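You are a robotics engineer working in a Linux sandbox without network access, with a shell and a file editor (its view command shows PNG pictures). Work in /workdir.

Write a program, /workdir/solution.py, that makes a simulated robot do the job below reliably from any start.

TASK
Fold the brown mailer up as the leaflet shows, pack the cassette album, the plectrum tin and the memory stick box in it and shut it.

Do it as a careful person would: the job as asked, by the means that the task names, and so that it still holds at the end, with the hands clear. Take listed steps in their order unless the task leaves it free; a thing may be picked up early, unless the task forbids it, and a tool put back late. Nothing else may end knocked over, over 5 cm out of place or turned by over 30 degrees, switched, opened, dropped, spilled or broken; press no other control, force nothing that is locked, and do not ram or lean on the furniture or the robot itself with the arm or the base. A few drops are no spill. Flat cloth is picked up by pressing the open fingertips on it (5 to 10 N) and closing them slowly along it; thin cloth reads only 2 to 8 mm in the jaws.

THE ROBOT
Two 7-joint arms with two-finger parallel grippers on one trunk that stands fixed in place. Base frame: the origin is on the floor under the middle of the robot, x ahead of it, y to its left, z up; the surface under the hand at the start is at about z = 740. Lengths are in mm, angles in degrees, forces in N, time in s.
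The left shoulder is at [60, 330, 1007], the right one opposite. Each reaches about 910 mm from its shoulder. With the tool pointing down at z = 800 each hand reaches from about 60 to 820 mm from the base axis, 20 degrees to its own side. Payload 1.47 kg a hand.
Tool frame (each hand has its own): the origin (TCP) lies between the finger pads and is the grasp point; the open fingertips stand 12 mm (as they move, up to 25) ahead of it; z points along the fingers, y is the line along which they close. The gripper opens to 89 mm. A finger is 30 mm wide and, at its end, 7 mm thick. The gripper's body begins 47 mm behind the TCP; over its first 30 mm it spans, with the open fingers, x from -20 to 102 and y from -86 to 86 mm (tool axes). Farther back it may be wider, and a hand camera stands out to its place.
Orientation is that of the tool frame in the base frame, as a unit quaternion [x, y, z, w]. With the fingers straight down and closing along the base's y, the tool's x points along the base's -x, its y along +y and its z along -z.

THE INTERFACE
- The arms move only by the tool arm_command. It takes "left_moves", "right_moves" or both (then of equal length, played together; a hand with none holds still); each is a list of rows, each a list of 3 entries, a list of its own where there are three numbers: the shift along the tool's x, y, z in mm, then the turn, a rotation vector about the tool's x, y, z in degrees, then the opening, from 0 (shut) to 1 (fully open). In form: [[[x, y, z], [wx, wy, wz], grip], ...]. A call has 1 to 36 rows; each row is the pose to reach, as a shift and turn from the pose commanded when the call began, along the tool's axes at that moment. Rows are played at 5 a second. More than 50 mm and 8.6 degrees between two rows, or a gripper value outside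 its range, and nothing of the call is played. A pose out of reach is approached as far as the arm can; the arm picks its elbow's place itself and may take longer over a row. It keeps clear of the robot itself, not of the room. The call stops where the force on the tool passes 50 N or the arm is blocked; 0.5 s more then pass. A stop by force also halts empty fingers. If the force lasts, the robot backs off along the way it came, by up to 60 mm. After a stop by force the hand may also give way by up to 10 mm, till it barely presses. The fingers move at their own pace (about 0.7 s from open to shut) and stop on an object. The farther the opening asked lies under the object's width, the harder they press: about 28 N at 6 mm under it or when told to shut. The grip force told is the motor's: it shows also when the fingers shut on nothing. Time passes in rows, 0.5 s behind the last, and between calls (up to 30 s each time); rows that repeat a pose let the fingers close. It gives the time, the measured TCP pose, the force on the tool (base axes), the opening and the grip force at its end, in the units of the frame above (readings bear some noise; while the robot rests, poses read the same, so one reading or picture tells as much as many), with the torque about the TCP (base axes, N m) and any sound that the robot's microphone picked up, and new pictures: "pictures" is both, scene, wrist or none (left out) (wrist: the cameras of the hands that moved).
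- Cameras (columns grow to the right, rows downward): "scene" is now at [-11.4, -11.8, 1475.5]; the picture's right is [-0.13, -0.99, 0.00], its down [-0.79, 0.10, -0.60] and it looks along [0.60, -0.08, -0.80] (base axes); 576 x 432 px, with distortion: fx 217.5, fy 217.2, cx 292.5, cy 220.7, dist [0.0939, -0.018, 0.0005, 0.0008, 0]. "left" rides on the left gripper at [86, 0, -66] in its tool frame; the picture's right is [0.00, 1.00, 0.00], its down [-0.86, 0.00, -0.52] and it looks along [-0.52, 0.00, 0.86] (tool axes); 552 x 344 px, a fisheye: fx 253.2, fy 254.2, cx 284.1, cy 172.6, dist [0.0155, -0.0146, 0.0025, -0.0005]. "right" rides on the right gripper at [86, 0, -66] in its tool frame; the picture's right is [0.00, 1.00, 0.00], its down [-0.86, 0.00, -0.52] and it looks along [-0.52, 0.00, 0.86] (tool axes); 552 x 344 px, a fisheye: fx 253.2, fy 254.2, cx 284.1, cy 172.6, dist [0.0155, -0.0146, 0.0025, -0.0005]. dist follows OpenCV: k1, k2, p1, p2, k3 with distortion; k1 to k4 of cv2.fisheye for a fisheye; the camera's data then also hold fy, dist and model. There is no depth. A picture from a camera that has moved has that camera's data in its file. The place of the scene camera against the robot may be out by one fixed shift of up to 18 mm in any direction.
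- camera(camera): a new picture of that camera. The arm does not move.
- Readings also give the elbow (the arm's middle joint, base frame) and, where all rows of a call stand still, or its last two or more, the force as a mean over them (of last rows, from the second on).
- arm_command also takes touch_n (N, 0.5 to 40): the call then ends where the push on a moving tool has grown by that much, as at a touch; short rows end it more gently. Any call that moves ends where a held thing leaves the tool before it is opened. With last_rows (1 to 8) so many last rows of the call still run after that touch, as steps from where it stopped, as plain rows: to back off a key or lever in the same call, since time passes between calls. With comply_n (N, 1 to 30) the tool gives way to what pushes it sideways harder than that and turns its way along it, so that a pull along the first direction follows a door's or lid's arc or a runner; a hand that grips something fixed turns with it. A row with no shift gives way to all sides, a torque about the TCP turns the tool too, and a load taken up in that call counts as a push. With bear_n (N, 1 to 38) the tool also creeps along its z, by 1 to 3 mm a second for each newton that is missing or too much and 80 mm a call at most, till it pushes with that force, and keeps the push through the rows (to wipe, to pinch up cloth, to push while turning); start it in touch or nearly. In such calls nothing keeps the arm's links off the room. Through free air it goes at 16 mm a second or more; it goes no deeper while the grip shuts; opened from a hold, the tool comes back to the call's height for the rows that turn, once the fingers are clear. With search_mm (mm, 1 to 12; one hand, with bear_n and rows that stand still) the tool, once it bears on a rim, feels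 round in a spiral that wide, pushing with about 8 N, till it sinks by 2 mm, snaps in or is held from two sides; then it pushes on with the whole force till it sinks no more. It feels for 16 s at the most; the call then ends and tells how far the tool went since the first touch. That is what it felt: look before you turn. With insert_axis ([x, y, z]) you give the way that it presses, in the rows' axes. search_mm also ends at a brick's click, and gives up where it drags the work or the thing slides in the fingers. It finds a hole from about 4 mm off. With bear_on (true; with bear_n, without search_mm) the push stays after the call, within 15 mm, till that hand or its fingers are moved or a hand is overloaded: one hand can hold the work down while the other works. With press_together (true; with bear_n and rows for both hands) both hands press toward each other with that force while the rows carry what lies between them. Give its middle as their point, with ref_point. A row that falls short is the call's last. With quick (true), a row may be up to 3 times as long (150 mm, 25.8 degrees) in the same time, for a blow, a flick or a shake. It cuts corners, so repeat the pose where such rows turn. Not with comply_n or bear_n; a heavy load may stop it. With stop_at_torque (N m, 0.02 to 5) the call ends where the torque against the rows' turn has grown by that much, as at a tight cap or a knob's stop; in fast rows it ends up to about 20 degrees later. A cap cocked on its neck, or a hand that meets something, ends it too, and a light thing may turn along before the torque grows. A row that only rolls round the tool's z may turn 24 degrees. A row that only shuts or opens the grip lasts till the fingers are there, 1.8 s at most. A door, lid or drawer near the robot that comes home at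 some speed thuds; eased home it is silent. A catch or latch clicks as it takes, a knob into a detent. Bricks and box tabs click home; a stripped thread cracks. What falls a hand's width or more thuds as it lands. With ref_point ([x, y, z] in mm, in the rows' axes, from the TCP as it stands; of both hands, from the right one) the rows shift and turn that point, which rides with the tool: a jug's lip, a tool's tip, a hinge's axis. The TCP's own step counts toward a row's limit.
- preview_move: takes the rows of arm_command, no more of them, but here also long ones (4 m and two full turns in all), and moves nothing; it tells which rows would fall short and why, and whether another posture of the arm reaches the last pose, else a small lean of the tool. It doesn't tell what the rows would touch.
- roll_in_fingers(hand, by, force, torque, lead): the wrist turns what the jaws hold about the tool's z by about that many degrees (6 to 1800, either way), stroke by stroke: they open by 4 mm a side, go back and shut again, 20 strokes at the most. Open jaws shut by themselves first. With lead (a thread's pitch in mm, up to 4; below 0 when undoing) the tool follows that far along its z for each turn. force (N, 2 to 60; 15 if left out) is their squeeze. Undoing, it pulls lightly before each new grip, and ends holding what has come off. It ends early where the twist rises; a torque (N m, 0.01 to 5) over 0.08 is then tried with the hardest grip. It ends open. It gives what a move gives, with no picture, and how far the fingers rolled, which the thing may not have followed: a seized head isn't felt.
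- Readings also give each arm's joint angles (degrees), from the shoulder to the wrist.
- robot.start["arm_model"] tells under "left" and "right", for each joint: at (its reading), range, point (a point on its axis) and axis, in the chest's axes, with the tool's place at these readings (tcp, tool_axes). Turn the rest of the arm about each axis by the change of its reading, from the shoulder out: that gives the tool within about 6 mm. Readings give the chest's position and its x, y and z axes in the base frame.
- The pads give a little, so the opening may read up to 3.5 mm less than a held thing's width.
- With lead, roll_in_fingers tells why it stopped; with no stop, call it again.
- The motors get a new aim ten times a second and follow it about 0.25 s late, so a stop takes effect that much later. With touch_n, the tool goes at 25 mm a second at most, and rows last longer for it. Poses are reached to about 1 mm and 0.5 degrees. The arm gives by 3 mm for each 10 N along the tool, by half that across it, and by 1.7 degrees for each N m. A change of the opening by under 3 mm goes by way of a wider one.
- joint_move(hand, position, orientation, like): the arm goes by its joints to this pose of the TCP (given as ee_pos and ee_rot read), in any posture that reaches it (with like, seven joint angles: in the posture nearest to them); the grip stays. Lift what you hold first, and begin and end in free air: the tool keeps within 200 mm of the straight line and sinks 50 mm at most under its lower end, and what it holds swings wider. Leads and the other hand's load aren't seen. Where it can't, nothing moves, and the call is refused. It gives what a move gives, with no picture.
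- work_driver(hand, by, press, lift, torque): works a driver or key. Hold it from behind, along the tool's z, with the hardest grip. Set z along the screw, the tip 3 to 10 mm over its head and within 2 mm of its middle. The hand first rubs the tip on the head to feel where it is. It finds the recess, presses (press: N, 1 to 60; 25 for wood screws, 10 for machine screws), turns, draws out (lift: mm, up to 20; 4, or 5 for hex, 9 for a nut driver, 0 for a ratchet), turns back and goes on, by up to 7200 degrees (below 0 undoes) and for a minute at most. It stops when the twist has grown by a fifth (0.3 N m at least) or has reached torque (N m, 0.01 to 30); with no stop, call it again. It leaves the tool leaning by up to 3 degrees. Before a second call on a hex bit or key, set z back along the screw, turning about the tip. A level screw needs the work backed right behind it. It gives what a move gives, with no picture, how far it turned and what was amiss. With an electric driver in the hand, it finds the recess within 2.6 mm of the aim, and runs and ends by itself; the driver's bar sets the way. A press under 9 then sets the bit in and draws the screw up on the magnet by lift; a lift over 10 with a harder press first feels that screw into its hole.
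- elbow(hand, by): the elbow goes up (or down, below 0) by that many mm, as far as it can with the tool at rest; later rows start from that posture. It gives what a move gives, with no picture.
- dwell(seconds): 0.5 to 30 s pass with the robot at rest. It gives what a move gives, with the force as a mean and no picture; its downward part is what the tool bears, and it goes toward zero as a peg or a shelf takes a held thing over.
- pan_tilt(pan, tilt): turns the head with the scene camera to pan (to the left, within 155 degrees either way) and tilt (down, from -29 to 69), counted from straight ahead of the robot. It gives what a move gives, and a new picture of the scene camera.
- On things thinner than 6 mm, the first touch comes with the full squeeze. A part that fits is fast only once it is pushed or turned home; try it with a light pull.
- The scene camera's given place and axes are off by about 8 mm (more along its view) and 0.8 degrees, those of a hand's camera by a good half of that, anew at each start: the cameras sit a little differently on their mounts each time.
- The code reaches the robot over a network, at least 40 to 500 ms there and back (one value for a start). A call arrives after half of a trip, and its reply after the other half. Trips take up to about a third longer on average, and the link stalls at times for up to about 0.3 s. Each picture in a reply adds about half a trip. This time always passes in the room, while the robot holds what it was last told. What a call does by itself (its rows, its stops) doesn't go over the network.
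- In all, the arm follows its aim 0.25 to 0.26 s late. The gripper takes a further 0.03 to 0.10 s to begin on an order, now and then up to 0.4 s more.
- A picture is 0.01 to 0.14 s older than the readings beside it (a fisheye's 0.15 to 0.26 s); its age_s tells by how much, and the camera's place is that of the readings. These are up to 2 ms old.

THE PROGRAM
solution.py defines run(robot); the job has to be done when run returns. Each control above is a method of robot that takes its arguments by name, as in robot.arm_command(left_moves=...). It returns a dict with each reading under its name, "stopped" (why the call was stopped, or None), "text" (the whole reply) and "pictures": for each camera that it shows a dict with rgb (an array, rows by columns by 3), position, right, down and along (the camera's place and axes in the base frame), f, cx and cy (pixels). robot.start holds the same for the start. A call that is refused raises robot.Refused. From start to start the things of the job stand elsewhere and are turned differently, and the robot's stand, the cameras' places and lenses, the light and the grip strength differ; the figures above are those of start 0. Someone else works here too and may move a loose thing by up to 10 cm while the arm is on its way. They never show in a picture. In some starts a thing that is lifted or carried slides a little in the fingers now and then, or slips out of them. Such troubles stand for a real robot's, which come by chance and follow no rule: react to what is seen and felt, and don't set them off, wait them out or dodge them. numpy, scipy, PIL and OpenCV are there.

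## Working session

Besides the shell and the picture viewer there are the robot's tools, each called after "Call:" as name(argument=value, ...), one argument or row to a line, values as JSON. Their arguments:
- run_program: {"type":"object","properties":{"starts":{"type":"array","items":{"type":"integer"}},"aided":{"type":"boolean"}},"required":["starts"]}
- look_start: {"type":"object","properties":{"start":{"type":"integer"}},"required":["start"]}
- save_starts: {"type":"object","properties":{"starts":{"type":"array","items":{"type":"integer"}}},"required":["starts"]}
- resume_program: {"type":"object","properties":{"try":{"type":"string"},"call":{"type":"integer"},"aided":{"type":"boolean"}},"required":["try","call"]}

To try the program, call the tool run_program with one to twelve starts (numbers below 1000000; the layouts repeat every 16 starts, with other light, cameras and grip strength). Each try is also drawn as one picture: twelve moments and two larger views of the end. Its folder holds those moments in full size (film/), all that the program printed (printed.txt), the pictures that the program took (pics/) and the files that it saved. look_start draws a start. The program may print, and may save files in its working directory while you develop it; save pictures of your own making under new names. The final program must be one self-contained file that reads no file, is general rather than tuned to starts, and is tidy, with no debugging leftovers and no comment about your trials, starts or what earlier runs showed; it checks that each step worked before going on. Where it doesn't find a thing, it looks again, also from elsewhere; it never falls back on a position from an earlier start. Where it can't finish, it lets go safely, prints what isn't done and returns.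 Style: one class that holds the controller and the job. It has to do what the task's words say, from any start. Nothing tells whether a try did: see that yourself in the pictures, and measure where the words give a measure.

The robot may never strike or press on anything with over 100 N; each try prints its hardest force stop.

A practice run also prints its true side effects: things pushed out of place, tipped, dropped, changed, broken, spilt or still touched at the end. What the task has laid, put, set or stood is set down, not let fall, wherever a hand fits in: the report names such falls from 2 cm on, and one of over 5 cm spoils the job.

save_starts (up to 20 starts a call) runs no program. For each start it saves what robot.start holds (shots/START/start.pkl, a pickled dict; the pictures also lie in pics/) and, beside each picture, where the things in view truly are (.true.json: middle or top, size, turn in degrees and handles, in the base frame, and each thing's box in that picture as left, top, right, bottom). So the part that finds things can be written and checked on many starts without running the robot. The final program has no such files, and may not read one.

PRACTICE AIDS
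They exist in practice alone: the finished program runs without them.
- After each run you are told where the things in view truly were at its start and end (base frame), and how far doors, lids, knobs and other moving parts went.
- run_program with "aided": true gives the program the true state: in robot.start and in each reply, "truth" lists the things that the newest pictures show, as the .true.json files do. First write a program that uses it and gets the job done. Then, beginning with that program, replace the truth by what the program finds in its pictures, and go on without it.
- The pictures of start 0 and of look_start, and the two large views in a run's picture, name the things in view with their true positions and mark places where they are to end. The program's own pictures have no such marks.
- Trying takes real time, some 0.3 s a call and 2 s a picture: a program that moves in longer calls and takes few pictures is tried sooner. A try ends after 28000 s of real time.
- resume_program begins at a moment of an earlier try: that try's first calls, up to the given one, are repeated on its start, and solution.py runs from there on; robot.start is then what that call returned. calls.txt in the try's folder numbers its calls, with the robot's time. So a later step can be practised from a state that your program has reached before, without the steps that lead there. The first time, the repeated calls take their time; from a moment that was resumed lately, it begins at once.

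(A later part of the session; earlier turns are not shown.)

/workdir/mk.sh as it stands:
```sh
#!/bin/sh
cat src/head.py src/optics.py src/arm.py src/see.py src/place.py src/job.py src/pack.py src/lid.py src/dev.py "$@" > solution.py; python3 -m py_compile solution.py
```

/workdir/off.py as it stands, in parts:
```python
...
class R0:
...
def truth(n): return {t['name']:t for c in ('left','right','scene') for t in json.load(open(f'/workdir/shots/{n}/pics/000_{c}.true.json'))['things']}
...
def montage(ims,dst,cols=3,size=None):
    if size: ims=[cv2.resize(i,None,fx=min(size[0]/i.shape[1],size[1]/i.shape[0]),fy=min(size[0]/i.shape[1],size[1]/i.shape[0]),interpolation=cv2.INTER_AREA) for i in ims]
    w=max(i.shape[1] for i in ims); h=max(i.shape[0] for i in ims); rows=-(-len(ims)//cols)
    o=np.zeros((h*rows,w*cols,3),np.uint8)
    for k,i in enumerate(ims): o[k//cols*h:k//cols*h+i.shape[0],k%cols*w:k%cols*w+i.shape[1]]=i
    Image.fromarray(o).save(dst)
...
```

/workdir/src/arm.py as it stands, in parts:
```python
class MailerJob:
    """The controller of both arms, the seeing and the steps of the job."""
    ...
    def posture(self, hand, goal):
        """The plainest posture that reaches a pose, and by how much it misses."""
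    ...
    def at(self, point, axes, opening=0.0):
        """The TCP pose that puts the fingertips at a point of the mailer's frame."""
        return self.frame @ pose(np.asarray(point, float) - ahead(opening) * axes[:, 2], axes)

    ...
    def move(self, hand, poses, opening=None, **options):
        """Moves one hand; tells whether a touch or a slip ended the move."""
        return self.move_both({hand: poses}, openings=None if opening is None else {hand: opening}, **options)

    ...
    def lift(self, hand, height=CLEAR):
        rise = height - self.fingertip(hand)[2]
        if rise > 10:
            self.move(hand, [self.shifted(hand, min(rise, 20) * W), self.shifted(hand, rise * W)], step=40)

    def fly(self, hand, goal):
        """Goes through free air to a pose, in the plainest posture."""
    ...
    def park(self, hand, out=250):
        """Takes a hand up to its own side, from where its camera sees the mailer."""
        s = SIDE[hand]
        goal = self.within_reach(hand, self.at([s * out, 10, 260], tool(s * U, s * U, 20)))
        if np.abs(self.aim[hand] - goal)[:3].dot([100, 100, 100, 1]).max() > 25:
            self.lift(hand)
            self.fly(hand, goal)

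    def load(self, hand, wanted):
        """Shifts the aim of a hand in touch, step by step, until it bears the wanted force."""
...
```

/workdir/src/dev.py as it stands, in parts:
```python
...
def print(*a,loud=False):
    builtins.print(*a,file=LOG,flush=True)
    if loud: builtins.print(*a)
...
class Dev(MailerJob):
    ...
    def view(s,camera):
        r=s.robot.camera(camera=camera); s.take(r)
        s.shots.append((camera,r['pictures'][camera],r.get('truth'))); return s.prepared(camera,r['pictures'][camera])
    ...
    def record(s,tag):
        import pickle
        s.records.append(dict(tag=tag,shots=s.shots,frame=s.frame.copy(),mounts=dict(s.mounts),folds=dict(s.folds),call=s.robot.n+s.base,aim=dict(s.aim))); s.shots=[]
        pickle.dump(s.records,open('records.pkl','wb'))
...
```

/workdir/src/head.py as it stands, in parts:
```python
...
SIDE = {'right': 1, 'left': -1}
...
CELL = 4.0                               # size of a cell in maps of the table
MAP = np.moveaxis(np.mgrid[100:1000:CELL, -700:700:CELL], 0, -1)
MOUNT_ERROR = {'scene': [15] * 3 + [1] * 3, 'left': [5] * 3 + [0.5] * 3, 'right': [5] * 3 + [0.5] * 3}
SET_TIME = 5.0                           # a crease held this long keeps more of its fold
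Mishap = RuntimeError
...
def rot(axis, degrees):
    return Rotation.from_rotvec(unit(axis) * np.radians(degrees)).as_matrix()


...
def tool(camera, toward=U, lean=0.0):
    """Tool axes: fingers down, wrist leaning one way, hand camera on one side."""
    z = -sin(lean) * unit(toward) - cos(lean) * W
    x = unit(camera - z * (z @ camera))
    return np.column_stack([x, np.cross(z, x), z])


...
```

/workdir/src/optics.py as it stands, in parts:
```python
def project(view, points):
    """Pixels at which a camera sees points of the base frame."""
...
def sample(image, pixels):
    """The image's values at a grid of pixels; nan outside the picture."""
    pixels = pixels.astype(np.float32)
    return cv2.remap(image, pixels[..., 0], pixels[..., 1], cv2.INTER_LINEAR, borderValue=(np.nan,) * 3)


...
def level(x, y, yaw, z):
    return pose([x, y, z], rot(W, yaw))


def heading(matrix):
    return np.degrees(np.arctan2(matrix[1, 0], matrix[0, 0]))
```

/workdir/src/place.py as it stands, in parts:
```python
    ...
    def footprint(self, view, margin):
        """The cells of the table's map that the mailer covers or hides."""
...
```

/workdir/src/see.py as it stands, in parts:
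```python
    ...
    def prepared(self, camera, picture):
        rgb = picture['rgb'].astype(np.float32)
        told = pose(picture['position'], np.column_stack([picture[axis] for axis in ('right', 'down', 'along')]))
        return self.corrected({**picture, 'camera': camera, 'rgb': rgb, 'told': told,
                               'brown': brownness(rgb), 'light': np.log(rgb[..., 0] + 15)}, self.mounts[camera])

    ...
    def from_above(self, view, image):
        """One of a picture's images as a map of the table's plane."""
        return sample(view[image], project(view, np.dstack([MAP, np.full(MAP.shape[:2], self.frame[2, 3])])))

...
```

Call:
resume_program(
  try="070_start12",
  call=316,
  aided=true,
)

```text
start 12: the program ran to its end; ended at 886 s after 80 calls; force stops 0; side effects: none; picture: runs/074_start12/film.png
truly, at the start (base frame, mm): brown mailer middle [332.0, 104.0, 741.0], turned -117.0 degrees; cassette album middle [564.0, 294.0, 774.0], turned -25.0 degrees; brown mailer inside top [336.0, 102.0, 743.0], turned -117.0 degrees; plectrum tin middle [643.0, -117.0, 748.0], turned -170.0 degrees; memory stick box middle [540.0, -175.0, 748.0], turned 179.0 degrees; yellow-dot piano key middle [489.0, -348.0, 748.0], turned -90.0 degrees; black piano key middle [510.0, -403.0, 753.0], turned -92.0 degrees; purple-dot piano key middle [489.0, -451.0, 748.0], turned -88.0 degrees; black piano key middle [510.0, -507.0, 753.0], turned -91.0 degrees; black piano key middle [340.0, -392.0, 753.0], turned -89.0 degrees; brown mailer left inner wall middle [425.0, 289.0, 741.0], turned to 0.0 degrees (shut 90.0, open 0.0); brown mailer left wall top middle [407.0, 253.0, 741.0], turned to 0.0 degrees (shut 90.0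, open 0.0); green-dot piano key middle [319.0, -341.0, 748.0], turned -88.0 degrees; brown mailer left outer wall middle [389.0, 216.0, 741.0], turned to -0.0 degrees (shut 90.0, open 0.0); brown mailer left back ear middle [464.0, 161.0, 741.0], turned to 0.0 degrees (shut 90.0, open 0.0); red-dot piano key middle [319.0, -447.0, 748.0], turned -92.0 degrees
truly, at the end (base frame, mm): brown mailer middle [371.0, 50.0, 741.0], turned -91.0 degrees; cassette album middle [564.0, 294.0, 774.0], turned -25.0 degrees; brown mailer inside top [375.0, 50.0, 743.0], turned -91.0 degrees; plectrum tin middle [643.0, -117.0, 748.0], turned -170.0 degrees; memory stick box middle [540.0, -175.0, 748.0], turned 179.0 degrees; brown mailer right wall top middle [370.0, -35.0, 817.0], turned to 80.3 degrees (shut 90.0, open 0.0); brown mailer left wall top middle [373.0, 136.0, 817.0], turned to 80.3 degrees (shut 90.0, open 0.0); brown mailer right lid wing middle [491.0, -26.0, 842.0], turned to 94.7 degrees (shut 90.0, open 0.0); brown mailer left lid wing middle [493.0, 126.0, 842.0], turned to 89.8 degrees (shut 90.0, open 0.0); brown mailer right outer wall middle [370.0, -38.0, 779.0], turned to 89.6 degrees (shut 90.0, open 0.0); brown mailer right back ear middle [406.0, -35.0, 780.0], turned to 89.5 degrees (shut 90.0, open 0.0); brown mailer left outer wall middle [373.0, 139.0, 779.0], turned to 89.6 degrees (shut 90.0, open 0.0); brown mailer right inner wall middle [370.0, -31.0, 781.0], turned to 99.1 degrees (shut 90.0, open 0.0); brown mailer left back ear middle [408.0, 135.0, 780.0], turned to 89.5 degrees (shut 90.0, open 0.0); brown mailer right front ear middle [334.0, -34.0, 780.0], turned to 89.5 degrees (shut 90.0, open 0.0); brown mailer left inner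 wall middle [373.0, 132.0, 781.0], turned to 99.0 degrees (shut 90.0, open 0.0)
truly, parts that move: brown mailer left inner wall turns from 90 (shut) to 0 (open) degrees: 0 at the start, 0 to 121.6 on the way, 99 at the end; brown mailer left wall top turns from 90 (shut) to 0 (open) degrees: 0 at the start, 0 to 81.4 on the way, 80.3 at the end; brown mailer left outer wall turns from 90 (shut) to 0 (open) degrees: -0 at the start, -0 to 90.4 on the way, 89.6 at the end; brown mailer left back ear turns from 90 (shut) to 0 (open) degrees: 0 at the start, 0 to 90.9 on the way, 89.5 at the end; brown mailer right outer wall turns from 90 (shut) to 0 (open) degrees: -0.1 at the start, -0.2 to 90.4 on the way, 89.6 at the end; brown mailer right wall top turns from 90 (shut) to 0 (open) degrees: 1.2 at the start, 0.1 to 81.3 on the way, 80.3 at the end; brown mailer right inner wall turns from 90 (shut) to 0 (open) degrees: -0.1 at the start, -0.1 to 122.2 on the way, 99.1 at the end; brown mailer right front ear turns from 90 (shut) to 0 (open) degrees: 78.2 at the start, 78.1 to 90 on the way, 89.5 at the end
```

```bash
cd /workdir; cat runs/074_start12/log.txt
```

```text
6 d [ 0.7 -1.5  5.3] [-0.6 -1.4 27.9] 10.4 6.8
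13 load [-0.3 -1.1 28.1] [-84.5  -8.9  18.4]
19 load [-0.6  0.  35.2] [-84.4  -8.8  17. ]
  ! 20 heard: click, click
21 load [-1.2  0.3 40.8] [-84.4  -8.8  16.4]
27 LOOK t=773 q=0.40 [370.1  49.8 -90.3] err [ 0.1 -1.2 -0.3]  lo=89 b=83(83) f=84(83)
51 pry -5.8 [11.6 -0.5  2.7] [258.1  -0.4   0.4]
52 top [2.1 0.5 1. ] [223.4   0.3  59.6]
57 LOOK t=831 q=0.40 [372.3  52.2 -90.8] err [0.3 0.2 0.2]  rr=16
63 d [ 2.4 -0.6  4.8] [-0.9  0.  23.4] 11.5 6.3
  ! 66 heard: click, click
68 load [-0.7 -1.  26. ] [ 85.8 -10.9  17.1]
74 LOOK t=874 q=0.40 [371.6  52.1 -91.3] err [-0.4  1.1 -0.3]  ro=90 b=83(83) f=84(83)
80 LOOK t=885 q=0.40 [371.4  49.8 -91.2] err [ 0.4 -0.2 -0.2]  l=-87
```

```bash
cd /workdir; ls runs | grep 05; tail -32 runs/056_start1/printed.txt | cut -c1-260; python3 - <<'E'
import json,glob
for s in range(16):
    f=glob.glob(f'shots/{s}/pics/*scene.true.json') or glob.glob(f'shots/{s}/**/*scene*.true.json',recursive=True)
    L=json.load(open(f[0]))
    L=L if isinstance(L,list) else L.get('things',L)
    if s==0:
        for t in L:
            if any(k in t['name'] for k in ('cassette','plectrum','stick','inside')): print(t)
    print(s,[(t['name'][:4],[round(x) for x in t['centre'][:2]],round(t['yaw'])) for t in L if t['name'] in ('cassette album','plectrum tin','memory stick box')])
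E
```

```text
005_start1
050_start1
051_start1
052_start1
053_start1
054_start1
055_start1
056_start1
057_start14
057_start7
058_start14
059_start14
5 behind [ 0.   0.6 -0. ]
       {'lid': array([56., 76.]), 'tuck flap': array([115., 169.])}
7     t=682 [451.0, -29.0, 741.0] -98.0 0 {'f': 55.4, 'l': -33.2}
8 10 [ 0.  -0.2  0.7] [-10.2  21.1 198.4]
       {'lid': array([56., 76.]), 'tuck flap': array([ 43., 185.])}
10     t=689 [451.0, -29.0, 741.0] -98.0 0 {'f': 72.3, 'l': 6.4}
11 30 [-0.8 -1.   1.2] [-10.6  -9.1 148.4]
       {'lid': array([56., 76.]), 'tuck flap': array([  6., 174.])}
13     t=693 [451.0, -29.0, 741.0] -98.0 0 {'f': 94.3, 'l': 26.8}
14 45 [ 0.2 -1.7  1.3] [-10.1 -12.5 116. ]
       {'lid': array([56., 76.]), 'tuck flap': array([-18., 158.])}
16     t=697 [451.0, -29.0, 741.0] -98.0 0 {'f': 109.6, 'l': 41.8}
17 53 [ 0.2 -1.7  0.6] [-10.2 -15.4 104.8]
       {'lid': array([56., 76.]), 'tuck flap': array([-27., 148.])}
19     t=701 [451.0, -29.0, 741.0] -98.0 0 {'f': 110.5, 'l': 49.0}
20 60 [-0.1 -1.5  0.8] [-10.1 -16.6  94.6]
       {'lid': array([57., 76.]), 'tuck flap': array([-35., 138.])}
22     t=705 [451.0, -29.0, 741.0] -98.0 0 {'f': 111.8, 'l': 55.6}
23 forward [0.4 2.  1.6] [-10.5 -37.5  94.6]
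       {'lid': array([55., 76.]), 'tuck flap': array([-44., 124.])}
25     t=709 [451.0, -30.0, 741.0] -98.0 0 {'f': 103.7, 'l': 63.3}
26 down [-0.   0.9  1.4] [-10.3 -37.9  65.6]
       {'lid': array([55., 76.]), 'tuck flap': array([-54.,  78.])}
28     t=713 [450.0, -30.0, 741.0] -98.0 0 {'f': 91.0, 'l': 88.2}
32 pressed [0.  0.4 9.8] [ -8.8 -40.   61.1]
       {'lid': array([55., 76.])}
34     t=730 [450.0, -30.0, 741.0] -98.0 0 {'l': 91.4, 'rfe': 89.5}
       {'lid': array([50., 76.]), 'tuck flap': array([-59.,  72.])}
39 shut t=736 [446.0, -31.0, 741.0] -96.0 0 {'f': 88.2, 'lo': 89.6}
       {'lid': array([54., 76.]), 'tuck flap': array([-54.,  72.])}
44 later t=751 [446.0, -31.0, 741.0] -96.0 0 {'riwx': 95.6, 'rr': 179.4}
{'left wall top x': 87.4, 'left roll': 179.4, 'left outer': 89.6, 'left inner wall x': 92.0, 'left front ear': 89.5, 'left back ear': 89.5, 'left wing': 96.1, 'front': 85.5, 'back': 91.0, 'lid': 91.4, 'right wing': 89.3, 'right wall top x': 83.8, 'right roll':
{'name': 'cassette album', 'centre': [605.0, 224.0, 774.0], 'size': [109.0, 17.0, 69.0], 'yaw': 14.0, 'tilt': 0, 'foot_top_z': [740.0, 809.0], 'box': [211, 193, 224, 222]}
{'name': 'brown mailer inside', 'top': [460.0, -89.0, 743.0], 'size': [132.0, 86.0], 'yaw': -57.0}
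{'name': 'plectrum tin', 'centre': [697.0, -332.0, 748.0], 'size': [62.0, 42.0, 16.0], 'yaw': 170.0, 'tilt': 0, 'foot_top_z': [740.0, 756.0], 'box': [336, 179, 346, 191]}
{'name': 'memory stick box', 'centre': [416.0, -341.0, 748.0], 'size': [85.0, 40.0, 16.0], 'yaw': 29.0, 'tilt': 0, 'foot_top_z': [740.0, 756.0], 'box': [350, 225, 375, 246]}
0 [('cass', [605, 224], 14), ('plec', [697, -332], 170), ('memo', [416, -341], 29)]
1 [('cass', [639, 195], -32), ('plec', [521, -358], 122), ('memo', [392, -361], 141)]
2 [('cass', [769, 272], -34), ('plec', [553, -129], 42), ('memo', [522, -217], 23)]
3 [('cass', [490, 367], -24), ('plec', [305, -125], 96), ('memo', [640, -194], 30)]
4 [('cass', [680, 163], -20), ('plec', [628, -349], -155), ('memo', [530, -354], -99)]
5 [('cass', [579, 330], -32), ('plec', [633, -265], -140), ('memo', [424, -240], 9)]
6 [('cass', [694, 200], -29), ('plec', [468, -345], 103), ('memo', [675, -238], 62)]
7 [('cass', [668, 421], -12), ('plec', [683, -122], -76), ('memo', [424, -164], 37)]
8 [('cass', [771, 167], -42), ('plec', [746, -285], 20), ('memo', [620, -357], -141)]
9 [('cass', [693, 179], 1), ('plec', [527, -392], 69), ('memo', [356, -375], 14)]
10 [('cass', [699, 277], -21), ('plec', [468, -276], 135), ('memo', [604, -242], 58)]
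11 [('cass', [624, 366], -32), ('plec', [563, -238], 140), ('memo', [466, -198], 44)]
12 [('cass', [564, 294], -25), ('plec', [643, -117], -170), ('memo', [540, -175], 179)]
13 [('cass', [540, 320], -29), ('plec', [433, -240], 106), ('memo', [247, -264], 103)]
14 [('cass', [657, 246], -42), ('plec', [677, -274], -96), ('memo', [436, -316], 82)]
15 [('cass', [602, 230], -5), ('plec', [535, -210], -44), ('memo', [308, -288], 180)]
```

```bash
cd /workdir; cat off.py; ls shots shots/0 shots/0/pics | head -60
```

```text
import pickle,json,time,sys
exec(''.join(open(f'/workdir/src/{n}.py').read() for n in ('head','optics','arm','see','place','job','pack','lid')))
from PIL import Image
np.set_printoptions(precision=1,suppress=True,linewidth=200)
class R0:
    def __init__(s,n): s.start=pickle.load(open(f'/workdir/shots/{n}/start.pkl','rb'))
def truth(n): return {t['name']:t for c in ('left','right','scene') for t in json.load(open(f'/workdir/shots/{n}/pics/000_{c}.true.json'))['things']}
def draw(j,view,s=2,m=None,crop=True):
    view=j.corrected(view,j.mounts[view['camera']])
    im=cv2.resize(np.uint8(255*(view['rgb']/255)**0.7),None,fx=s,fy=s,interpolation=cv2.INTER_CUBIC)
    e=j.edges(view,j.folds); m=j.matches(view,2)
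    for p,f,w,ms in zip(e['pixels'],e['free'],m['weight'],m['miss']):
        c=((0,255,0) if f else (0,255,255)) if w>0.2 and abs(ms)<1.2 else (255,0,0) if f else (255,0,255)
        cv2.circle(im,tuple(np.int32(np.round(((p+.5)*s-.5)*4))),4,c,-1,shift=2)
    if crop and len(e['pixels']):
        lo=np.maximum(e['pixels'].min(0)-12,0)*s; hi=(e['pixels'].max(0)+12)*s
        im=im[int(lo[1]):int(hi[1]),int(lo[0]):int(hi[0])]
    return im
def montage(ims,dst,cols=3,size=None):
    if size: ims=[cv2.resize(i,None,fx=min(size[0]/i.shape[1],size[1]/i.shape[0]),fy=min(size[0]/i.shape[1],size[1]/i.shape[0]),interpolation=cv2.INTER_AREA) for i in ims]
    w=max(i.shape[1] for i in ims); h=max(i.shape[0] for i in ims); rows=-(-len(ims)//cols)
    o=np.zeros((h*rows,w*cols,3),np.uint8)
    for k,i in enumerate(ims): o[k//cols*h:k//cols*h+i.shape[0],k%cols*w:k%cols*w+i.shape[1]]=i
    Image.fromarray(o).save(dst)
MailerJob.note=lambda s,*a,**k: print(*[np.round(x,1) if not isinstance(x,str) else x for x in a])
shots:
0
1
10
11
12
13
14
15
2
3
4
5
6
7
8
9

shots/0:
pics
start.pkl

shots/0/pics:
000_left.json
000_left.png
000_left.true.json
000_right.json
000_right.png
000_right.true.json
000_scene.json
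000_scene.png
000_scene.true.json
```

```bash
cd /workdir; cat > o10.py <<'E'
from off import *
ims=[]
for n in range(16):
    j=MailerJob(R0(n)); v=j.prepared('scene',j.last['pictures']['scene'])
    m=np.nan_to_num(j.from_above(v,'rgb'))[::-1,::-1][20:200,55:315]
    ims.append(cv2.resize(np.uint8(255*(m/255)**0.8),None,fx=1.5,fy=1.5,interpolation=cv2.INTER_CUBIC))
montage(ims,'v/a.png',4)
E
python3 o10.py
```

```text
(no output)
```

View /workdir/v/a.png

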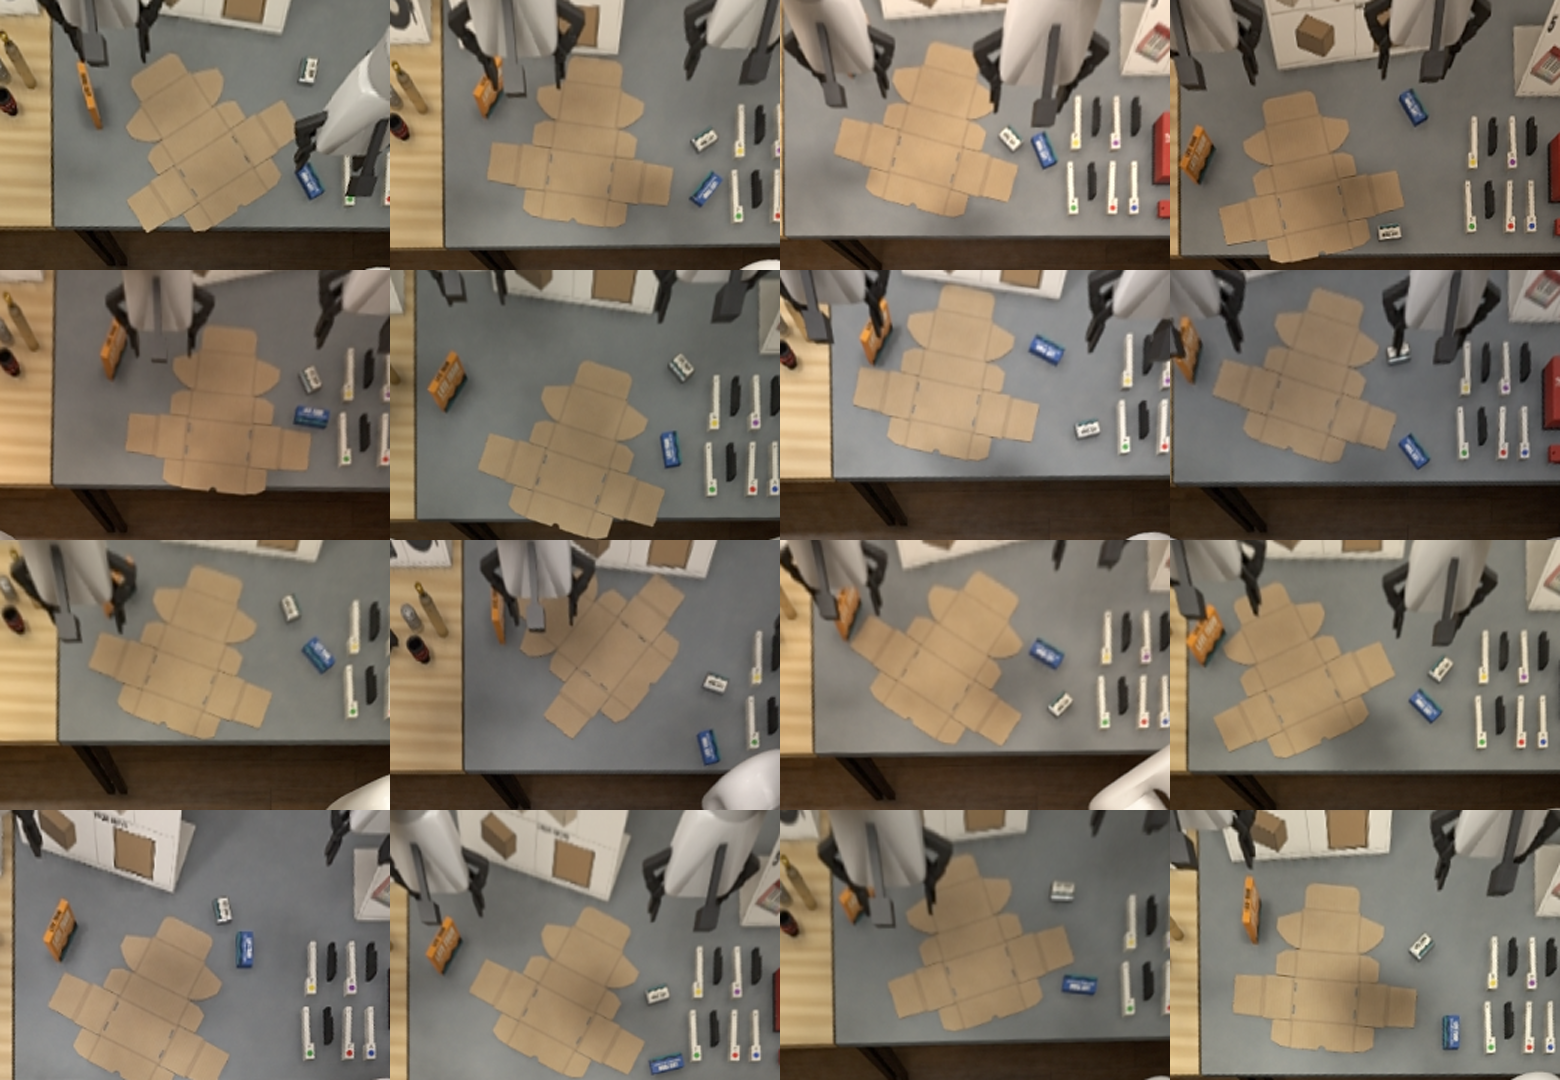

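```bash
cd /workdir; cat > x7.py <<'E'
def run(robot):
    j=Dev(robot); rng=np.random.default_rng(int(abs(j.last['left_ee_pos'][0])*10))
    for h in SIDE: j.park(h,400)
    j.view('scene'); j.record('scene')
    for name,h in (('plectrum tin','right'),('memory stick box','right'),('cassette album','left')):
        t=j.truth[name]; T=np.linalg.inv(j.frame)@level(*t['centre'][:2],t['yaw'],740)
        for up,err in ((120,1),(55,0)):
            for k in range(12):
                d=rng.choice([-1,1]); lean=rng.choice([5,12,25])
                axes=rot(W,err*rng.uniform(-40,40))@T[:3,:3]@tool(d*U,-d*U,lean)
                goal=j.at(T[:3,3]+[*(err*rng.uniform(-25,25,2)),t['size'][2]+up],axes,66)
                if j.posture(h,goal)[1]<1 and (axes[1,0]<0.5 or t['centre'][0]<560 or up>100 or name[0]=='c'): break
            else: continue
            try:
                j.lift(h); hi=goal.copy(); hi[2,3]=max(hi[2,3],960); j.fly(h,hi); j.move(h,[goal],t['size'][1]+24,rest=3)
                j.view(h); j.record(name)
            except Mishap as e: print(name,e,loud=True)
        j.park(h,400)
E
./mk.sh x7.py
```

```text
(no output)
```

Call:
run_program(
  starts=[2,4,8,13],
  aided=true,
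)

```text
start 2: the program ran to its end; ended at 73 s after 30 calls; force stops 0; side effects: none; picture: runs/075_start2/film.png
truly, at the start (base frame, mm): brown mailer middle [502.0, 99.0, 741.0], turned -105.0 degrees; cassette album middle [769.0, 272.0, 774.0], turned -34.0 degrees; brown mailer inside top [506.0, 98.0, 743.0], turned -105.0 degrees; plectrum tin middle [553.0, -129.0, 748.0], turned 42.0 degrees; memory stick box middle [522.0, -217.0, 748.0], turned 23.0 degrees; brown mailer left front ear middle [442.0, 230.0, 741.0], turned to -0.0 degrees (shut 90.0, open 0.0); brown mailer left outer wall middle [535.0, 221.0, 741.0], turned to -0.0 degrees (shut 90.0, open 0.0); brown mailer front wall middle [411.0, 124.0, 741.0], turned to -0.0 degrees (shut 90.0, open 0.0); brown mailer left wall top middle [546.0, 260.0, 741.0], turned to 0.0 degrees (shut 90.0, open 0.0); brown mailer left inner wall middle [557.0, 299.0, 741.0], turned to 0.0 degrees (shut 90.0, open 0.0); brown mailer left back ear middle [620.0, 181.0, 741.0], turned to 0.0 degrees (shut 90.0, open 0.0); brown mailer back wall middle [593.0, 74.0, 741.0], turned to -0.0 degrees (shut 90.0, open 0.0); brown mailer right front ear middle [383.0, 18.0, 741.0], turned to -0.0 degrees (shut 90.0, open 0.0); brown mailer right outer wall middle [468.0, -22.0, 741.0], turned to -0.0 degrees (shut 90.0, open 0.0); brown mailer right inner wall middle [447.0, -100.0, 741.0], turned to 0.0 degrees (shut 90.0, open 0.0); brown mailer right wall top middle [457.0, -62.0, 741.0], turned to 0.0 degrees (shut 90.0, open 0.0)
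truly, at the end (base frame, mm): brown mailer middle [502.0, 99.0, 741.0], turned -105.0 degrees; cassette album middle [769.0, 272.0, 774.0], turned -34.0 degrees; brown mailer inside top [506.0, 98.0, 743.0], turned -105.0 degrees; plectrum tin middle [553.0, -129.0, 748.0], turned 42.0 degrees; memory stick box middle [522.0, -217.0, 748.0], turned 23.0 degrees; red-dot piano key middle [419.0, -397.0, 748.0], turned -92.0 degrees; blue-dot piano key middle [419.0, -451.0, 748.0], turned -89.0 degrees; black piano key middle [440.0, -342.0, 753.0], turned -89.0 degrees; green-dot piano key middle [419.0, -291.0, 748.0], turned -88.0 degrees; purple-dot piano key middle [589.0, -401.0, 748.0], turned -88.0 degrees; brown mailer left front ear middle [442.0, 230.0, 741.0], turned to -0.0 degrees (shut 90.0, open 0.0); brown mailer left inner wall middle [557.0, 299.0, 741.0], turned to 0.0 degrees (shut 90.0, open 0.0); black piano key middle [610.0, -457.0, 753.0], turned -91.0 degrees; black piano key middle [610.0, -353.0, 753.0], turned -92.0 degrees; cover strip middle [366.0, -630.0, 749.0], turned -89.0 degrees; yellow-dot piano key middle [589.0, -298.0, 748.0], turned -90.0 degrees
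truly, parts that move: brown mailer left front ear turns from 90 (shut) to 0 (open) degrees: -0 at the start, -0 to -0 on the way, -0 at the end; brown mailer left outer wall turns from 90 (shut) to 0 (open) degrees: -0 at the start, -0 to -0 on the way, -0 at the end; brown mailer front wall turns from 90 (shut) to 0 (open) degrees: -0 at the start, -0 to -0 on the way, -0 at the end; brown mailer left wall top turns from 90 (shut) to 0 (open) degrees: 0 at the start, 0 to 0 on the way, 0 at the end; brown mailer left inner wall turns from 90 (shut) to 0 (open) degrees: 0 at the start, 0 to 0 on the way, 0 at the end; brown mailer left back ear turns from 90 (shut) to 0 (open) degrees: 0 at the start, 0 to 0 on the way, 0 at the end; brown mailer back wall turns from 90 (shut) to 0 (open) degrees: -0 at the start, -0 to -0 on the way, -0 at the end; brown mailer right front ear turns from 90 (shut) to 0 (open) degrees: -0 at the start, -0 to -0 on the way, -0 at the end

start 4: the program ran to its end; ended at 58 s after 30 calls; force stops 0; side effects: none; picture: runs/075_start4/film.png
truly, at the start (base frame, mm): brown mailer middle [465.0, -108.0, 741.0], turned -96.0 degrees; cassette album middle [680.0, 163.0, 774.0], turned -20.0 degrees; brown mailer inside top [469.0, -109.0, 743.0], turned -96.0 degrees; plectrum tin middle [628.0, -349.0, 748.0], turned -155.0 degrees; memory stick box middle [530.0, -354.0, 748.0], turned -99.0 degrees; brown mailer left outer wall middle [478.0, 17.0, 741.0], turned to -0.0 degrees (shut 90.0, open 0.0); brown mailer left wall top middle [482.0, 58.0, 741.0], turned to 0.0 degrees (shut 90.0, open 0.0); brown mailer left inner wall middle [486.0, 98.0, 741.0], turned to 0.0 degrees (shut 90.0, open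 0.0); brown mailer left back ear middle [568.0, -8.0, 741.0], turned to 0.0 degrees (shut 90.0, open 0.0); brown mailer left front ear middle [384.0, 10.0, 741.0], turned to -0.0 degrees (shut 90.0, open 0.0); brown mailer back wall middle [559.0, -118.0, 741.0], turned to -0.0 degrees (shut 90.0, open 0.0); brown mailer front wall middle [372.0, -99.0, 741.0], turned to -0.0 degrees (shut 90.0, open 0.0); brown mailer left lid wing middle [660.0, -22.0, 741.0], turned to 0.0 degrees (shut 90.0, open 0.0); brown mailer lid middle [651.0, -127.0, 741.0], turned to -0.0 degrees (shut 90.0, open 0.0); brown mailer right wall top middle [449.0, -275.0, 741.0], turned to 0.0 degrees (shut 90.0, open 0.0); brown mailer right outer wall middle [453.0, -234.0, 741.0], turned to -0.0 degrees (shut 90.0, open 0.0)
truly, at the end (base frame, mm): brown mailer middle [465.0, -108.0, 741.0], turned -96.0 degrees; cassette album middle [680.0, 163.0, 774.0], turned -20.0 degrees; brown mailer inside top [469.0, -109.0, 743.0], turned -96.0 degrees; plectrum tin middle [628.0, -349.0, 748.0], turned -155.0 degrees; memory stick box middle [530.0, -354.0, 748.0], turned -99.0 degrees; green-dot piano key middle [470.0, -440.0, 748.0], turned -88.0 degrees; black piano key middle [490.0, -492.0, 753.0], turned -89.0 degrees; brown mailer right inner wall middle [445.0, -315.0, 741.0], turned to 0.0 degrees (shut 90.0, open 0.0); red-dot piano key middle [470.0, -547.0, 748.0], turned -92.0 degrees; brown mailer right wall top middle [449.0, -275.0, 741.0], turned to 0.0 degrees (shut 90.0, open 0.0); brown mailer right outer wall middle [453.0, -234.0, 741.0], turned to -0.0 degrees (shut 90.0, open 0.0); blue-dot piano key middle [470.0, -601.0, 748.0], turned -89.0 degrees; brown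 mailer right front ear middle [362.0, -209.0, 741.0], turned to -0.0 degrees (shut 90.0, open 0.0); yellow-dot piano key middle [640.0, -448.0, 748.0], turned -90.0 degrees; microphone cradle middle [650.0, 440.0, 763.0], turned -90.0 degrees; brown mailer right back ear middle [546.0, -227.0, 741.0], turned to 0.0 degrees (shut 90.0, open 0.0)
truly, parts that move: brown mailer left outer wall turns from 90 (shut) to 0 (open) degrees: -0 at the start, -0 to -0 on the way, -0 at the end; brown mailer left wall top turns from 90 (shut) to 0 (open) degrees: 0 at the start, 0 to 0 on the way, 0 at the end; brown mailer left inner wall turns from 90 (shut) to 0 (open) degrees: 0 at the start, 0 to 0 on the way, 0 at the end; brown mailer left back ear turns from 90 (shut) to 0 (open) degrees: 0 at the start, 0 to 0 on the way, 0 at the end; brown mailer left front ear turns from 90 (shut) to 0 (open) degrees: -0 at the start, -0 to -0 on the way, -0 at the end; brown mailer back wall turns from 90 (shut) to 0 (open) degrees: -0 at the start, -0 to -0 on the way, -0 at the end; brown mailer front wall turns from 90 (shut) to 0 (open) degrees: -0 at the start, -0 to -0 on the way, -0 at the end; brown mailer left lid wing turns from 90 (shut) to 0 (open) degrees: 0 at the start, 0 to 0 on the way, 0 at the end

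start 8: the program ran to its end; ended at 41 s after 17 calls; force stops 0; side effects: none; picture: runs/075_start8/film.png
truly, at the start (base frame, mm): brown mailer middle [560.0, 9.0, 741.0], turned -110.0 degrees; cassette album middle [771.0, 167.0, 774.0], turned -42.0 degrees; brown mailer inside top [564.0, 7.0, 743.0], turned -110.0 degrees; plectrum tin middle [746.0, -285.0, 748.0], turned 20.0 degrees; memory stick box middle [620.0, -357.0, 748.0], turned -141.0 degrees; brown mailer left front ear middle [511.0, 144.0, 741.0], turned to -0.0 degrees (shut 90.0, open 0.0); brown mailer front wall middle [472.0, 40.0, 741.0], turned to -0.0 degrees (shut 90.0, open 0.0); brown mailer left outer wall middle [603.0, 127.0, 741.0], turned to -0.0 degrees (shut 90.0, open 0.0); brown mailer left wall top middle [617.0, 166.0, 741.0], turned to 0.0 degrees (shut 90.0, open 0.0); blue-dot piano key middle [520.0, -601.0, 748.0], turned -89.0 degrees; cover strip middle [466.0, -780.0, 749.0], turned -89.0 degrees; brown mailer left inner wall middle [631.0, 203.0, 741.0], turned to 0.0 degrees (shut 90.0, open 0.0); red-dot piano key middle [520.0, -547.0, 748.0], turned -92.0 degrees; brown mailer right front ear middle [436.0, -64.0, 741.0], turned to -0.0 degrees (shut 90.0, open 0.0); black piano key middle [540.0, -492.0, 753.0], turned -89.0 degrees; brown mailer left back ear middle [685.0, 81.0, 741.0], turned to 0.0 degrees (shut 90.0, open 0.0)
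truly, at the end (base frame, mm): brown mailer middle [560.0, 9.0, 741.0], turned -110.0 degrees; cassette album middle [771.0, 167.0, 774.0], turned -42.0 degrees; brown mailer inside top [564.0, 7.0, 743.0], turned -110.0 degrees; plectrum tin middle [746.0, -285.0, 748.0], turned 20.0 degrees; memory stick box middle [620.0, -357.0, 748.0], turned -141.0 degrees; green-dot piano key middle [520.0, -440.0, 748.0], turned -88.0 degrees; black piano key middle [540.0, -492.0, 753.0], turned -89.0 degrees; red-dot piano key middle [520.0, -547.0, 748.0], turned -92.0 degrees; blue-dot piano key middle [520.0, -601.0, 748.0], turned -89.0 degrees; brown mailer right inner wall middle [490.0, -186.0, 741.0], turned to 0.0 degrees (shut 90.0, open 0.0); brown mailer right wall top middle [504.0, -148.0, 741.0], turned to 0.0 degrees (shut 90.0, open 0.0); yellow-dot piano key middle [690.0, -448.0, 748.0], turned -90.0 degrees; brown mailer left front ear middle [511.0, 144.0, 741.0], turned to -0.0 degrees (shut 90.0, open 0.0); microphone cradle middle [700.0, 440.0, 763.0], turned -90.0 degrees; brown mailer left inner wall middle [631.0, 203.0, 741.0], turned to 0.0 degrees (shut 90.0, open 0.0); purple-dot piano key middle [690.0, -550.0, 748.0], turned -88.0 degrees
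truly, parts that move: brown mailer left front ear turns from 90 (shut) to 0 (open) degrees: -0 at the start, -0 to -0 on the way, -0 at the end; brown mailer front wall turns from 90 (shut) to 0 (open) degrees: -0 at the start, -0 to -0 on the way, -0 at the end; brown mailer left outer wall turns from 90 (shut) to 0 (open) degrees: -0 at the start, -0 to -0 on the way, -0 at the end; brown mailer left wall top turns from 90 (shut) to 0 (open) degrees: 0 at the start, 0 to 0 on the way, 0 at the end; brown mailer left inner wall turns from 90 (shut) to 0 (open) degrees: 0 at the start, 0 to 0 on the way, 0 at the end; brown mailer right front ear turns from 90 (shut) to 0 (open) degrees: -0 at the start, -0 to -0 on the way, -0 at the end; brown mailer left back ear turns from 90 (shut) to 0 (open) degrees: 0 at the start, 0 to 0 on the way, 0 at the end; brown mailer right inner wall turns from 90 (shut) to 0 (open) degrees: 0 at the start, 0 to 0 on the way, 0 at the end
plectrum tin a place is out of the reach of the right arm
plectrum tin a place is out of the reach of the right arm
cassette album a place is out of the reach of the left arm

start 13: the program ran to its end; ended at 60 s after 30 calls; force stops 0; side effects: none; picture: runs/075_start13/film.png
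truly, at the start (base frame, mm): brown mailer middle [376.0, 30.0, 741.0], turned -118.0 degrees; cassette album middle [540.0, 320.0, 774.0], turned -29.0 degrees; brown mailer inside top [380.0, 29.0, 743.0], turned -118.0 degrees; plectrum tin middle [433.0, -240.0, 748.0], turned 106.0 degrees; memory stick box middle [247.0, -264.0, 748.0], turned 103.0 degrees; brown mailer left inner wall middle [473.0, 214.0, 741.0], turned to 0.0 degrees (shut 90.0, open 0.0); brown mailer left wall top middle [454.0, 178.0, 741.0], turned to 0.0 degrees (shut 90.0, open 0.0); brown mailer left outer wall middle [435.0, 142.0, 741.0], turned to -0.0 degrees (shut 90.0, open 0.0); brown mailer left front ear middle [346.0, 171.0, 741.0], turned to -0.0 degrees (shut 90.0, open 0.0); brown mailer left back ear middle [510.0, 85.0, 741.0], turned to 0.0 degrees (shut 90.0, open 0.0); brown mailer right back ear middle [407.0, -110.0, 741.0], turned to 0.0 degrees (shut 90.0, open 0.0); brown mailer right lid wing middle [492.0, -149.0, 741.0], turned to 0.0 degrees (shut 90.0, open 0.0); brown mailer right wall top middle [299.0, -117.0, 741.0], turned to 0.0 degrees (shut 90.0, open 0.0); brown mailer right inner wall middle [280.0, -153.0, 741.0], turned to 0.0 degrees (shut 90.0, open 0.0); brown mailer right outer wall middle [318.0, -81.0, 741.0], turned to -0.0 degrees (shut 90.0, open 0.0); yellow-dot piano key middle [490.0, -348.0, 748.0], turned -90.0 degrees
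truly, at the end (base frame, mm): brown mailer middle [376.0, 30.0, 741.0], turned -118.0 degrees; cassette album middle [540.0, 320.0, 774.0], turned -29.0 degrees; brown mailer inside top [380.0, 29.0, 743.0], turned -118.0 degrees; plectrum tin middle [433.0, -240.0, 748.0], turned 106.0 degrees; memory stick box middle [247.0, -264.0, 748.0], turned 103.0 degrees; black piano key middle [340.0, -392.0, 753.0], turned -89.0 degrees; red-dot piano key middle [320.0, -447.0, 748.0], turned -92.0 degrees; purple-dot piano key middle [490.0, -450.0, 748.0], turned -88.0 degrees; black piano key middle [510.0, -403.0, 753.0], turned -92.0 degrees; green-dot piano key middle [320.0, -341.0, 748.0], turned -88.0 degrees; yellow-dot piano key middle [490.0, -348.0, 748.0], turned -90.0 degrees; blue-dot piano key middle [320.0, -501.0, 748.0], turned -89.0 degrees; microphone body middle [570.0, 490.0, 799.0], turned -90.0 degrees; black piano key middle [510.0, -506.0, 753.0], turned -91.0 degrees; microphone cradle middle [500.0, 540.0, 763.0], turned -90.0 degrees; brown mailer left inner wall middle [473.0, 214.0, 741.0], turned to 0.0 degrees (shut 90.0, open 0.0)
truly, parts that move: brown mailer left inner wall turns from 90 (shut) to 0 (open) degrees: 0 at the start, 0 to 0 on the way, 0 at the end; brown mailer left wall top turns from 90 (shut) to 0 (open) degrees: 0 at the start, 0 to 0 on the way, 0 at the end; brown mailer left outer wall turns from 90 (shut) to 0 (open) degrees: -0 at the start, -0 to -0 on the way, -0 at the end; brown mailer left front ear turns from 90 (shut) to 0 (open) degrees: -0 at the start, -0 to -0 on the way, -0 at the end; brown mailer left back ear turns from 90 (shut) to 0 (open) degrees: 0 at the start, 0 to 0 on the way, 0 at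 the end; brown mailer right back ear turns from 90 (shut) to 0 (open) degrees: 0 at the start, 0 to 0 on the way, 0 at the end; brown mailer right lid wing turns from 90 (shut) to 0 (open) degrees: 0 at the start, 0 to 0 on the way, 0 at the end; brown mailer right wall top turns from 90 (shut) to 0 (open) degrees: 0 at the start, 0 to 0 on the way, 0 at the end
```

```bash
cd /workdir; cat > src/things.py <<'E'

    # ---------------------------------------------------- finding the things

    def spot(self, view, name, size, floor):
        """Places in the base frame where a picture shows a patch of a thing's colour and size, best first."""
        plane = np.dstack([MAP, np.full(MAP.shape[:2], self.frame[2, 3] + floor + 0.7 * size[2])])
        rgb = np.nan_to_num(sample(view['rgb'], project(view, plane)))
        table = np.median(rgb[self.footprint(view, 90) & ~self.footprint(view, 20) & (rgb.min(-1) > 20)], axis=0)
        red, _, blue = np.moveaxis(np.log((rgb + 8) / (table + 8)), -1, 0)
        likeness = {'orange': (red - blue - 0.95) * (red > -0.4), 'blue': blue - red - 0.35,
                    'white': np.minimum(blue - 0.25, 0.45 - np.abs(red - blue))}[THINGS[name]['colour']]
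        patches = cv2.morphologyEx(np.uint8(likeness > 0), cv2.MORPH_CLOSE, np.ones((3, 3)))
        count, labels, stats, _ = cv2.connectedComponentsWithStats(patches)
        found = []
        for label in 1 + np.flatnonzero(stats[1:, cv2.CC_STAT_AREA] > 20):
            middle, sides, turn = cv2.minAreaRect(np.float32(MAP[labels == label]))
            sides = np.add(sides, CELL)
            slack = np.maximum(0, np.sort(sides)[::-1] - size[:2] - size[2] * 0.6)
            lack = np.maximum(0, size[:2] - np.sort(sides)[::-1])
            fill = stats[label, cv2.CC_STAT_AREA] * CELL ** 2 / sides.prod()
            miss = np.linalg.norm(slack + lack) / 15 + 3 * max(0, 0.7 - fill)
            if miss < 2.5:
                found.append((miss, level(*middle, turn + 90 * (sides[1] > sides[0]), self.frame[2, 3] + floor)))
        return sorted(found, key=lambda each: each[0])
E
cat >> src/head.py <<'E'
E
python3 - <<'E'
p='/workdir/src/head.py'; s=open(p).read()
s=s.replace('''SET_TIME = 5.0''','''THINGS = {'plectrum tin': {'colour': 'white', 'size': (62, 42, 16)},
          'memory stick box': {'colour': 'blue', 'size': (85, 40, 16)},
          'cassette album': {'colour': 'orange', 'size': (109, 17, 69)}}
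SET_TIME = 5.0''')
open(p,'w').write(s)
E
sed -i "s/'job','pack'/'job','things','pack'/" off.py; sed -i 's#src/pack.py#src/things.py src/pack.py#' mk.sh
cat > o11.py <<'E'
from off import *
import glob
ims=[]
for d in sorted(glob.glob('runs/075_*')):
    for r in pickle.load(open(d+'/records.pkl','rb')):
        if r['tag']!='scene': ims.append(np.array(r['shots'][-1][1]['rgb'])[:,90:470])
montage(ims,'v/a.png',5,(320,290))
for n in range(16):
    j=MailerJob(R0(n)); v=j.prepared('scene',j.last['pictures']['scene']); T=truth(n)
    j.frame=level(*T['brown mailer']['centre'][:2],T['brown mailer']['yaw'],740)
    o=[]
    for name,t in THINGS.items():
        f=j.spot(v,name,np.array(t['size']),0)
        o.append(name[:4]+str([(round(m,1),*np.round(p[:2,3]-T[name]['centre'][:2]).astype(int).tolist(),round((heading(p)-T[name]['yaw']+90)%180-90)) for m,p in f]))
    print(n,*o)
E
python3 o11.py | sed 's/np.float64//g'
```

```text
0 plec[((0.5), -581, 20, -80), ((0.8), 22, -10, -4), ((1.2), -270, -10, 37), ((1.6), -579, 641, 68), ((2.1), -593, -344, -80), ((2.1), 275, 802, 10), ((2.4), -251, -110, 10)] memo[((0.1), 12, -2, 0)] cass[((1.3), -91, -892, -14), ((1.9), 16, 2, 1)]
1 plec[((0.5), 18, 1, 0), ((1.3), -114, -10, 19), ((1.4), -404, 662, -67), ((2.1), 261, 532, 58), ((2.1), 369, 821, 85), ((2.1), -224, 1010, -38)] memo[((0.3), 16, 1, 1)] cass[((1.6), -21, 15, 32), ((1.7), -169, -859, 32)]
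2 plec[((0.7), -14, -4, 3), ((1.3), -41, -89, -20), ((1.7), -447, 435, 48), ((1.7), -447, -195, 48), ((1.9), 435, 683, 48), ((2.1), 369, 733, 3)] memo[((0.0), -12, -6, 0)] cass[]
3 plec[((0.8), -15, 18, 3), ((1.2), 322, -38, -62), ((1.5), -197, -173, -6), ((2.0), -199, 461, -6), ((2.1), 391, -543, 84), ((2.4), 559, 714, -87)] memo[((0.0), -18, 26, 0)] cass[((0.5), -198, -959, -64), ((1.3), -14, 20, 2)]
4 plec[((1.2), -7, -1, -3), ((1.3), -518, 669, 65), ((1.5), -234, 1015, 60), ((1.5), -98, -3, 57), ((1.7), -522, 41, 65), ((1.7), -494, -309, 65), ((1.9), 176, 477, -25), ((1.9), 155, -315, 83), ((2.2), 354, 803, 2)] memo[((0.2), -13, 6, 1)] cass[((0.8), -17, 9, 11), ((1.6), -146, -825, 20), ((2.2), -298, -827, -70)]
5 plec[((1.2), 18, -30, 5), ((1.3), -198, 3, -31), ((1.4), 323, 634, -36), ((1.8), -519, 550, 26), ((2.3), 258, 806, 5)] memo[((0.1), 8, -27, -1)] cass[((0.0), -271, -968, -58), ((0.7), 3, -27, -1)]
6 plec[((0.8), 18, 6, 3), ((0.8), -348, 41, -13), ((1.2), 226, 118, -40), ((1.2), 162, -201, 77), ((1.6), -345, 650, -43), ((1.7), 355, -339, 24), ((2.3), 518, 633, -13), ((2.5), -332, -307, -13)] memo[((0.3), 19, 9, -1)] cass[((1.8), -21, 27, 34), ((2.0), -124, -862, 29), ((2.2), -280, -864, -61)]
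7 plec[((1.0), 209, 793, -23), ((1.1), 3, -8, -4), ((1.2), -256, -45, -68), ((1.4), -570, -198, 4), ((1.4), -568, 420, -45)] memo[((0.0), 3, -6, 0)] cass[]
8 plec[((1.1), -17, -7, -3), ((1.4), -135, -91, 21), ((2.1), -642, 599, 70), ((2.3), -644, -53, 70), ((2.3), -212, 923, 70)] memo[((0.4), -18, -9, 1)] cass[((1.0), -191, -837, 42)]
9 plec[((0.7), 0, 7, 3), ((1.1), -413, 90, 21), ((1.6), -410, 698, -6), ((1.7), -165, 30, -57), ((2.4), 409, 796, -69)] memo[((0.0), 4, 8, 0)] cass[((0.3), -32, 0, 8), ((0.6), -191, -865, -1)]
10 plec[((0.6), 5, 9, 0), ((0.7), -354, -26, -45), ((1.3), 138, 49, -72), ((1.4), -357, 583, -90), ((1.6), 506, -34, 9), ((2.5), 516, 798, 59)] memo[((0.1), 0, 12, 1)] cass[((0.3), -295, -915, -67)]
11 plec[((0.5), 3, -6, -5), ((0.9), -451, -80, -50), ((1.2), -451, 546, -50), ((1.3), -94, 41, 85), ((2.0), -165, 908, -50), ((2.1), 317, 506, 85), ((2.1), -111, 902, -50)] memo[((0.0), 2, -2, 1)] cass[((0.6), -274, -958, -58), ((1.6), -1, -7, -4)]
12 plec[((0.6), -3, -3, -10), ((1.5), -103, -63, -10), ((1.7), 334, 540, 35), ((1.7), -535, 439, 80), ((2.2), 206, 531, 7), ((2.4), -519, 811, -10)] memo[((0.1), -2, 3, 1)] cass[((0.9), -7, 6, 5), ((0.9), -314, -914, -65)]
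13 plec[((0.8), -15, 6, -2), ((1.2), 202, -455, 43), ((1.2), -199, -20, -2), ((2.1), 373, 798, -61), ((2.2), 503, -446, 74), ((2.3), 284, 568, -69), ((2.3), -148, 890, -20)] memo[((0.1), -9, 8, 1)] cass[((0.9), -17, 2, 13), ((1.8), -296, -934, -59)]
14 plec[((0.5), 12, 2, -1), ((0.8), 304, -152, 55), ((1.2), -235, -48, 6), ((1.6), -569, 582, 6), ((1.7), 287, -206, 60), ((1.9), -561, -54, 6), ((2.5), -567, 920, 6)] memo[((0.1), 9, 0, 2)] cass[((1.3), -139, -914, 42)]
15 plec[((0.5), -417, -78, -46), ((0.6), 13, 21, 7), ((1.2), -417, 529, -87), ((1.3), 279, 514, 59), ((1.5), -215, -66, 44), ((1.8), -289, 880, -46), ((2.5), 311, 744, 44)] memo[((0.0), 12, 20, 0)] cass[((0.0), -340, -860, -85), ((0.9), -192, -818, 5), ((1.2), 4, 19, 8)]
```

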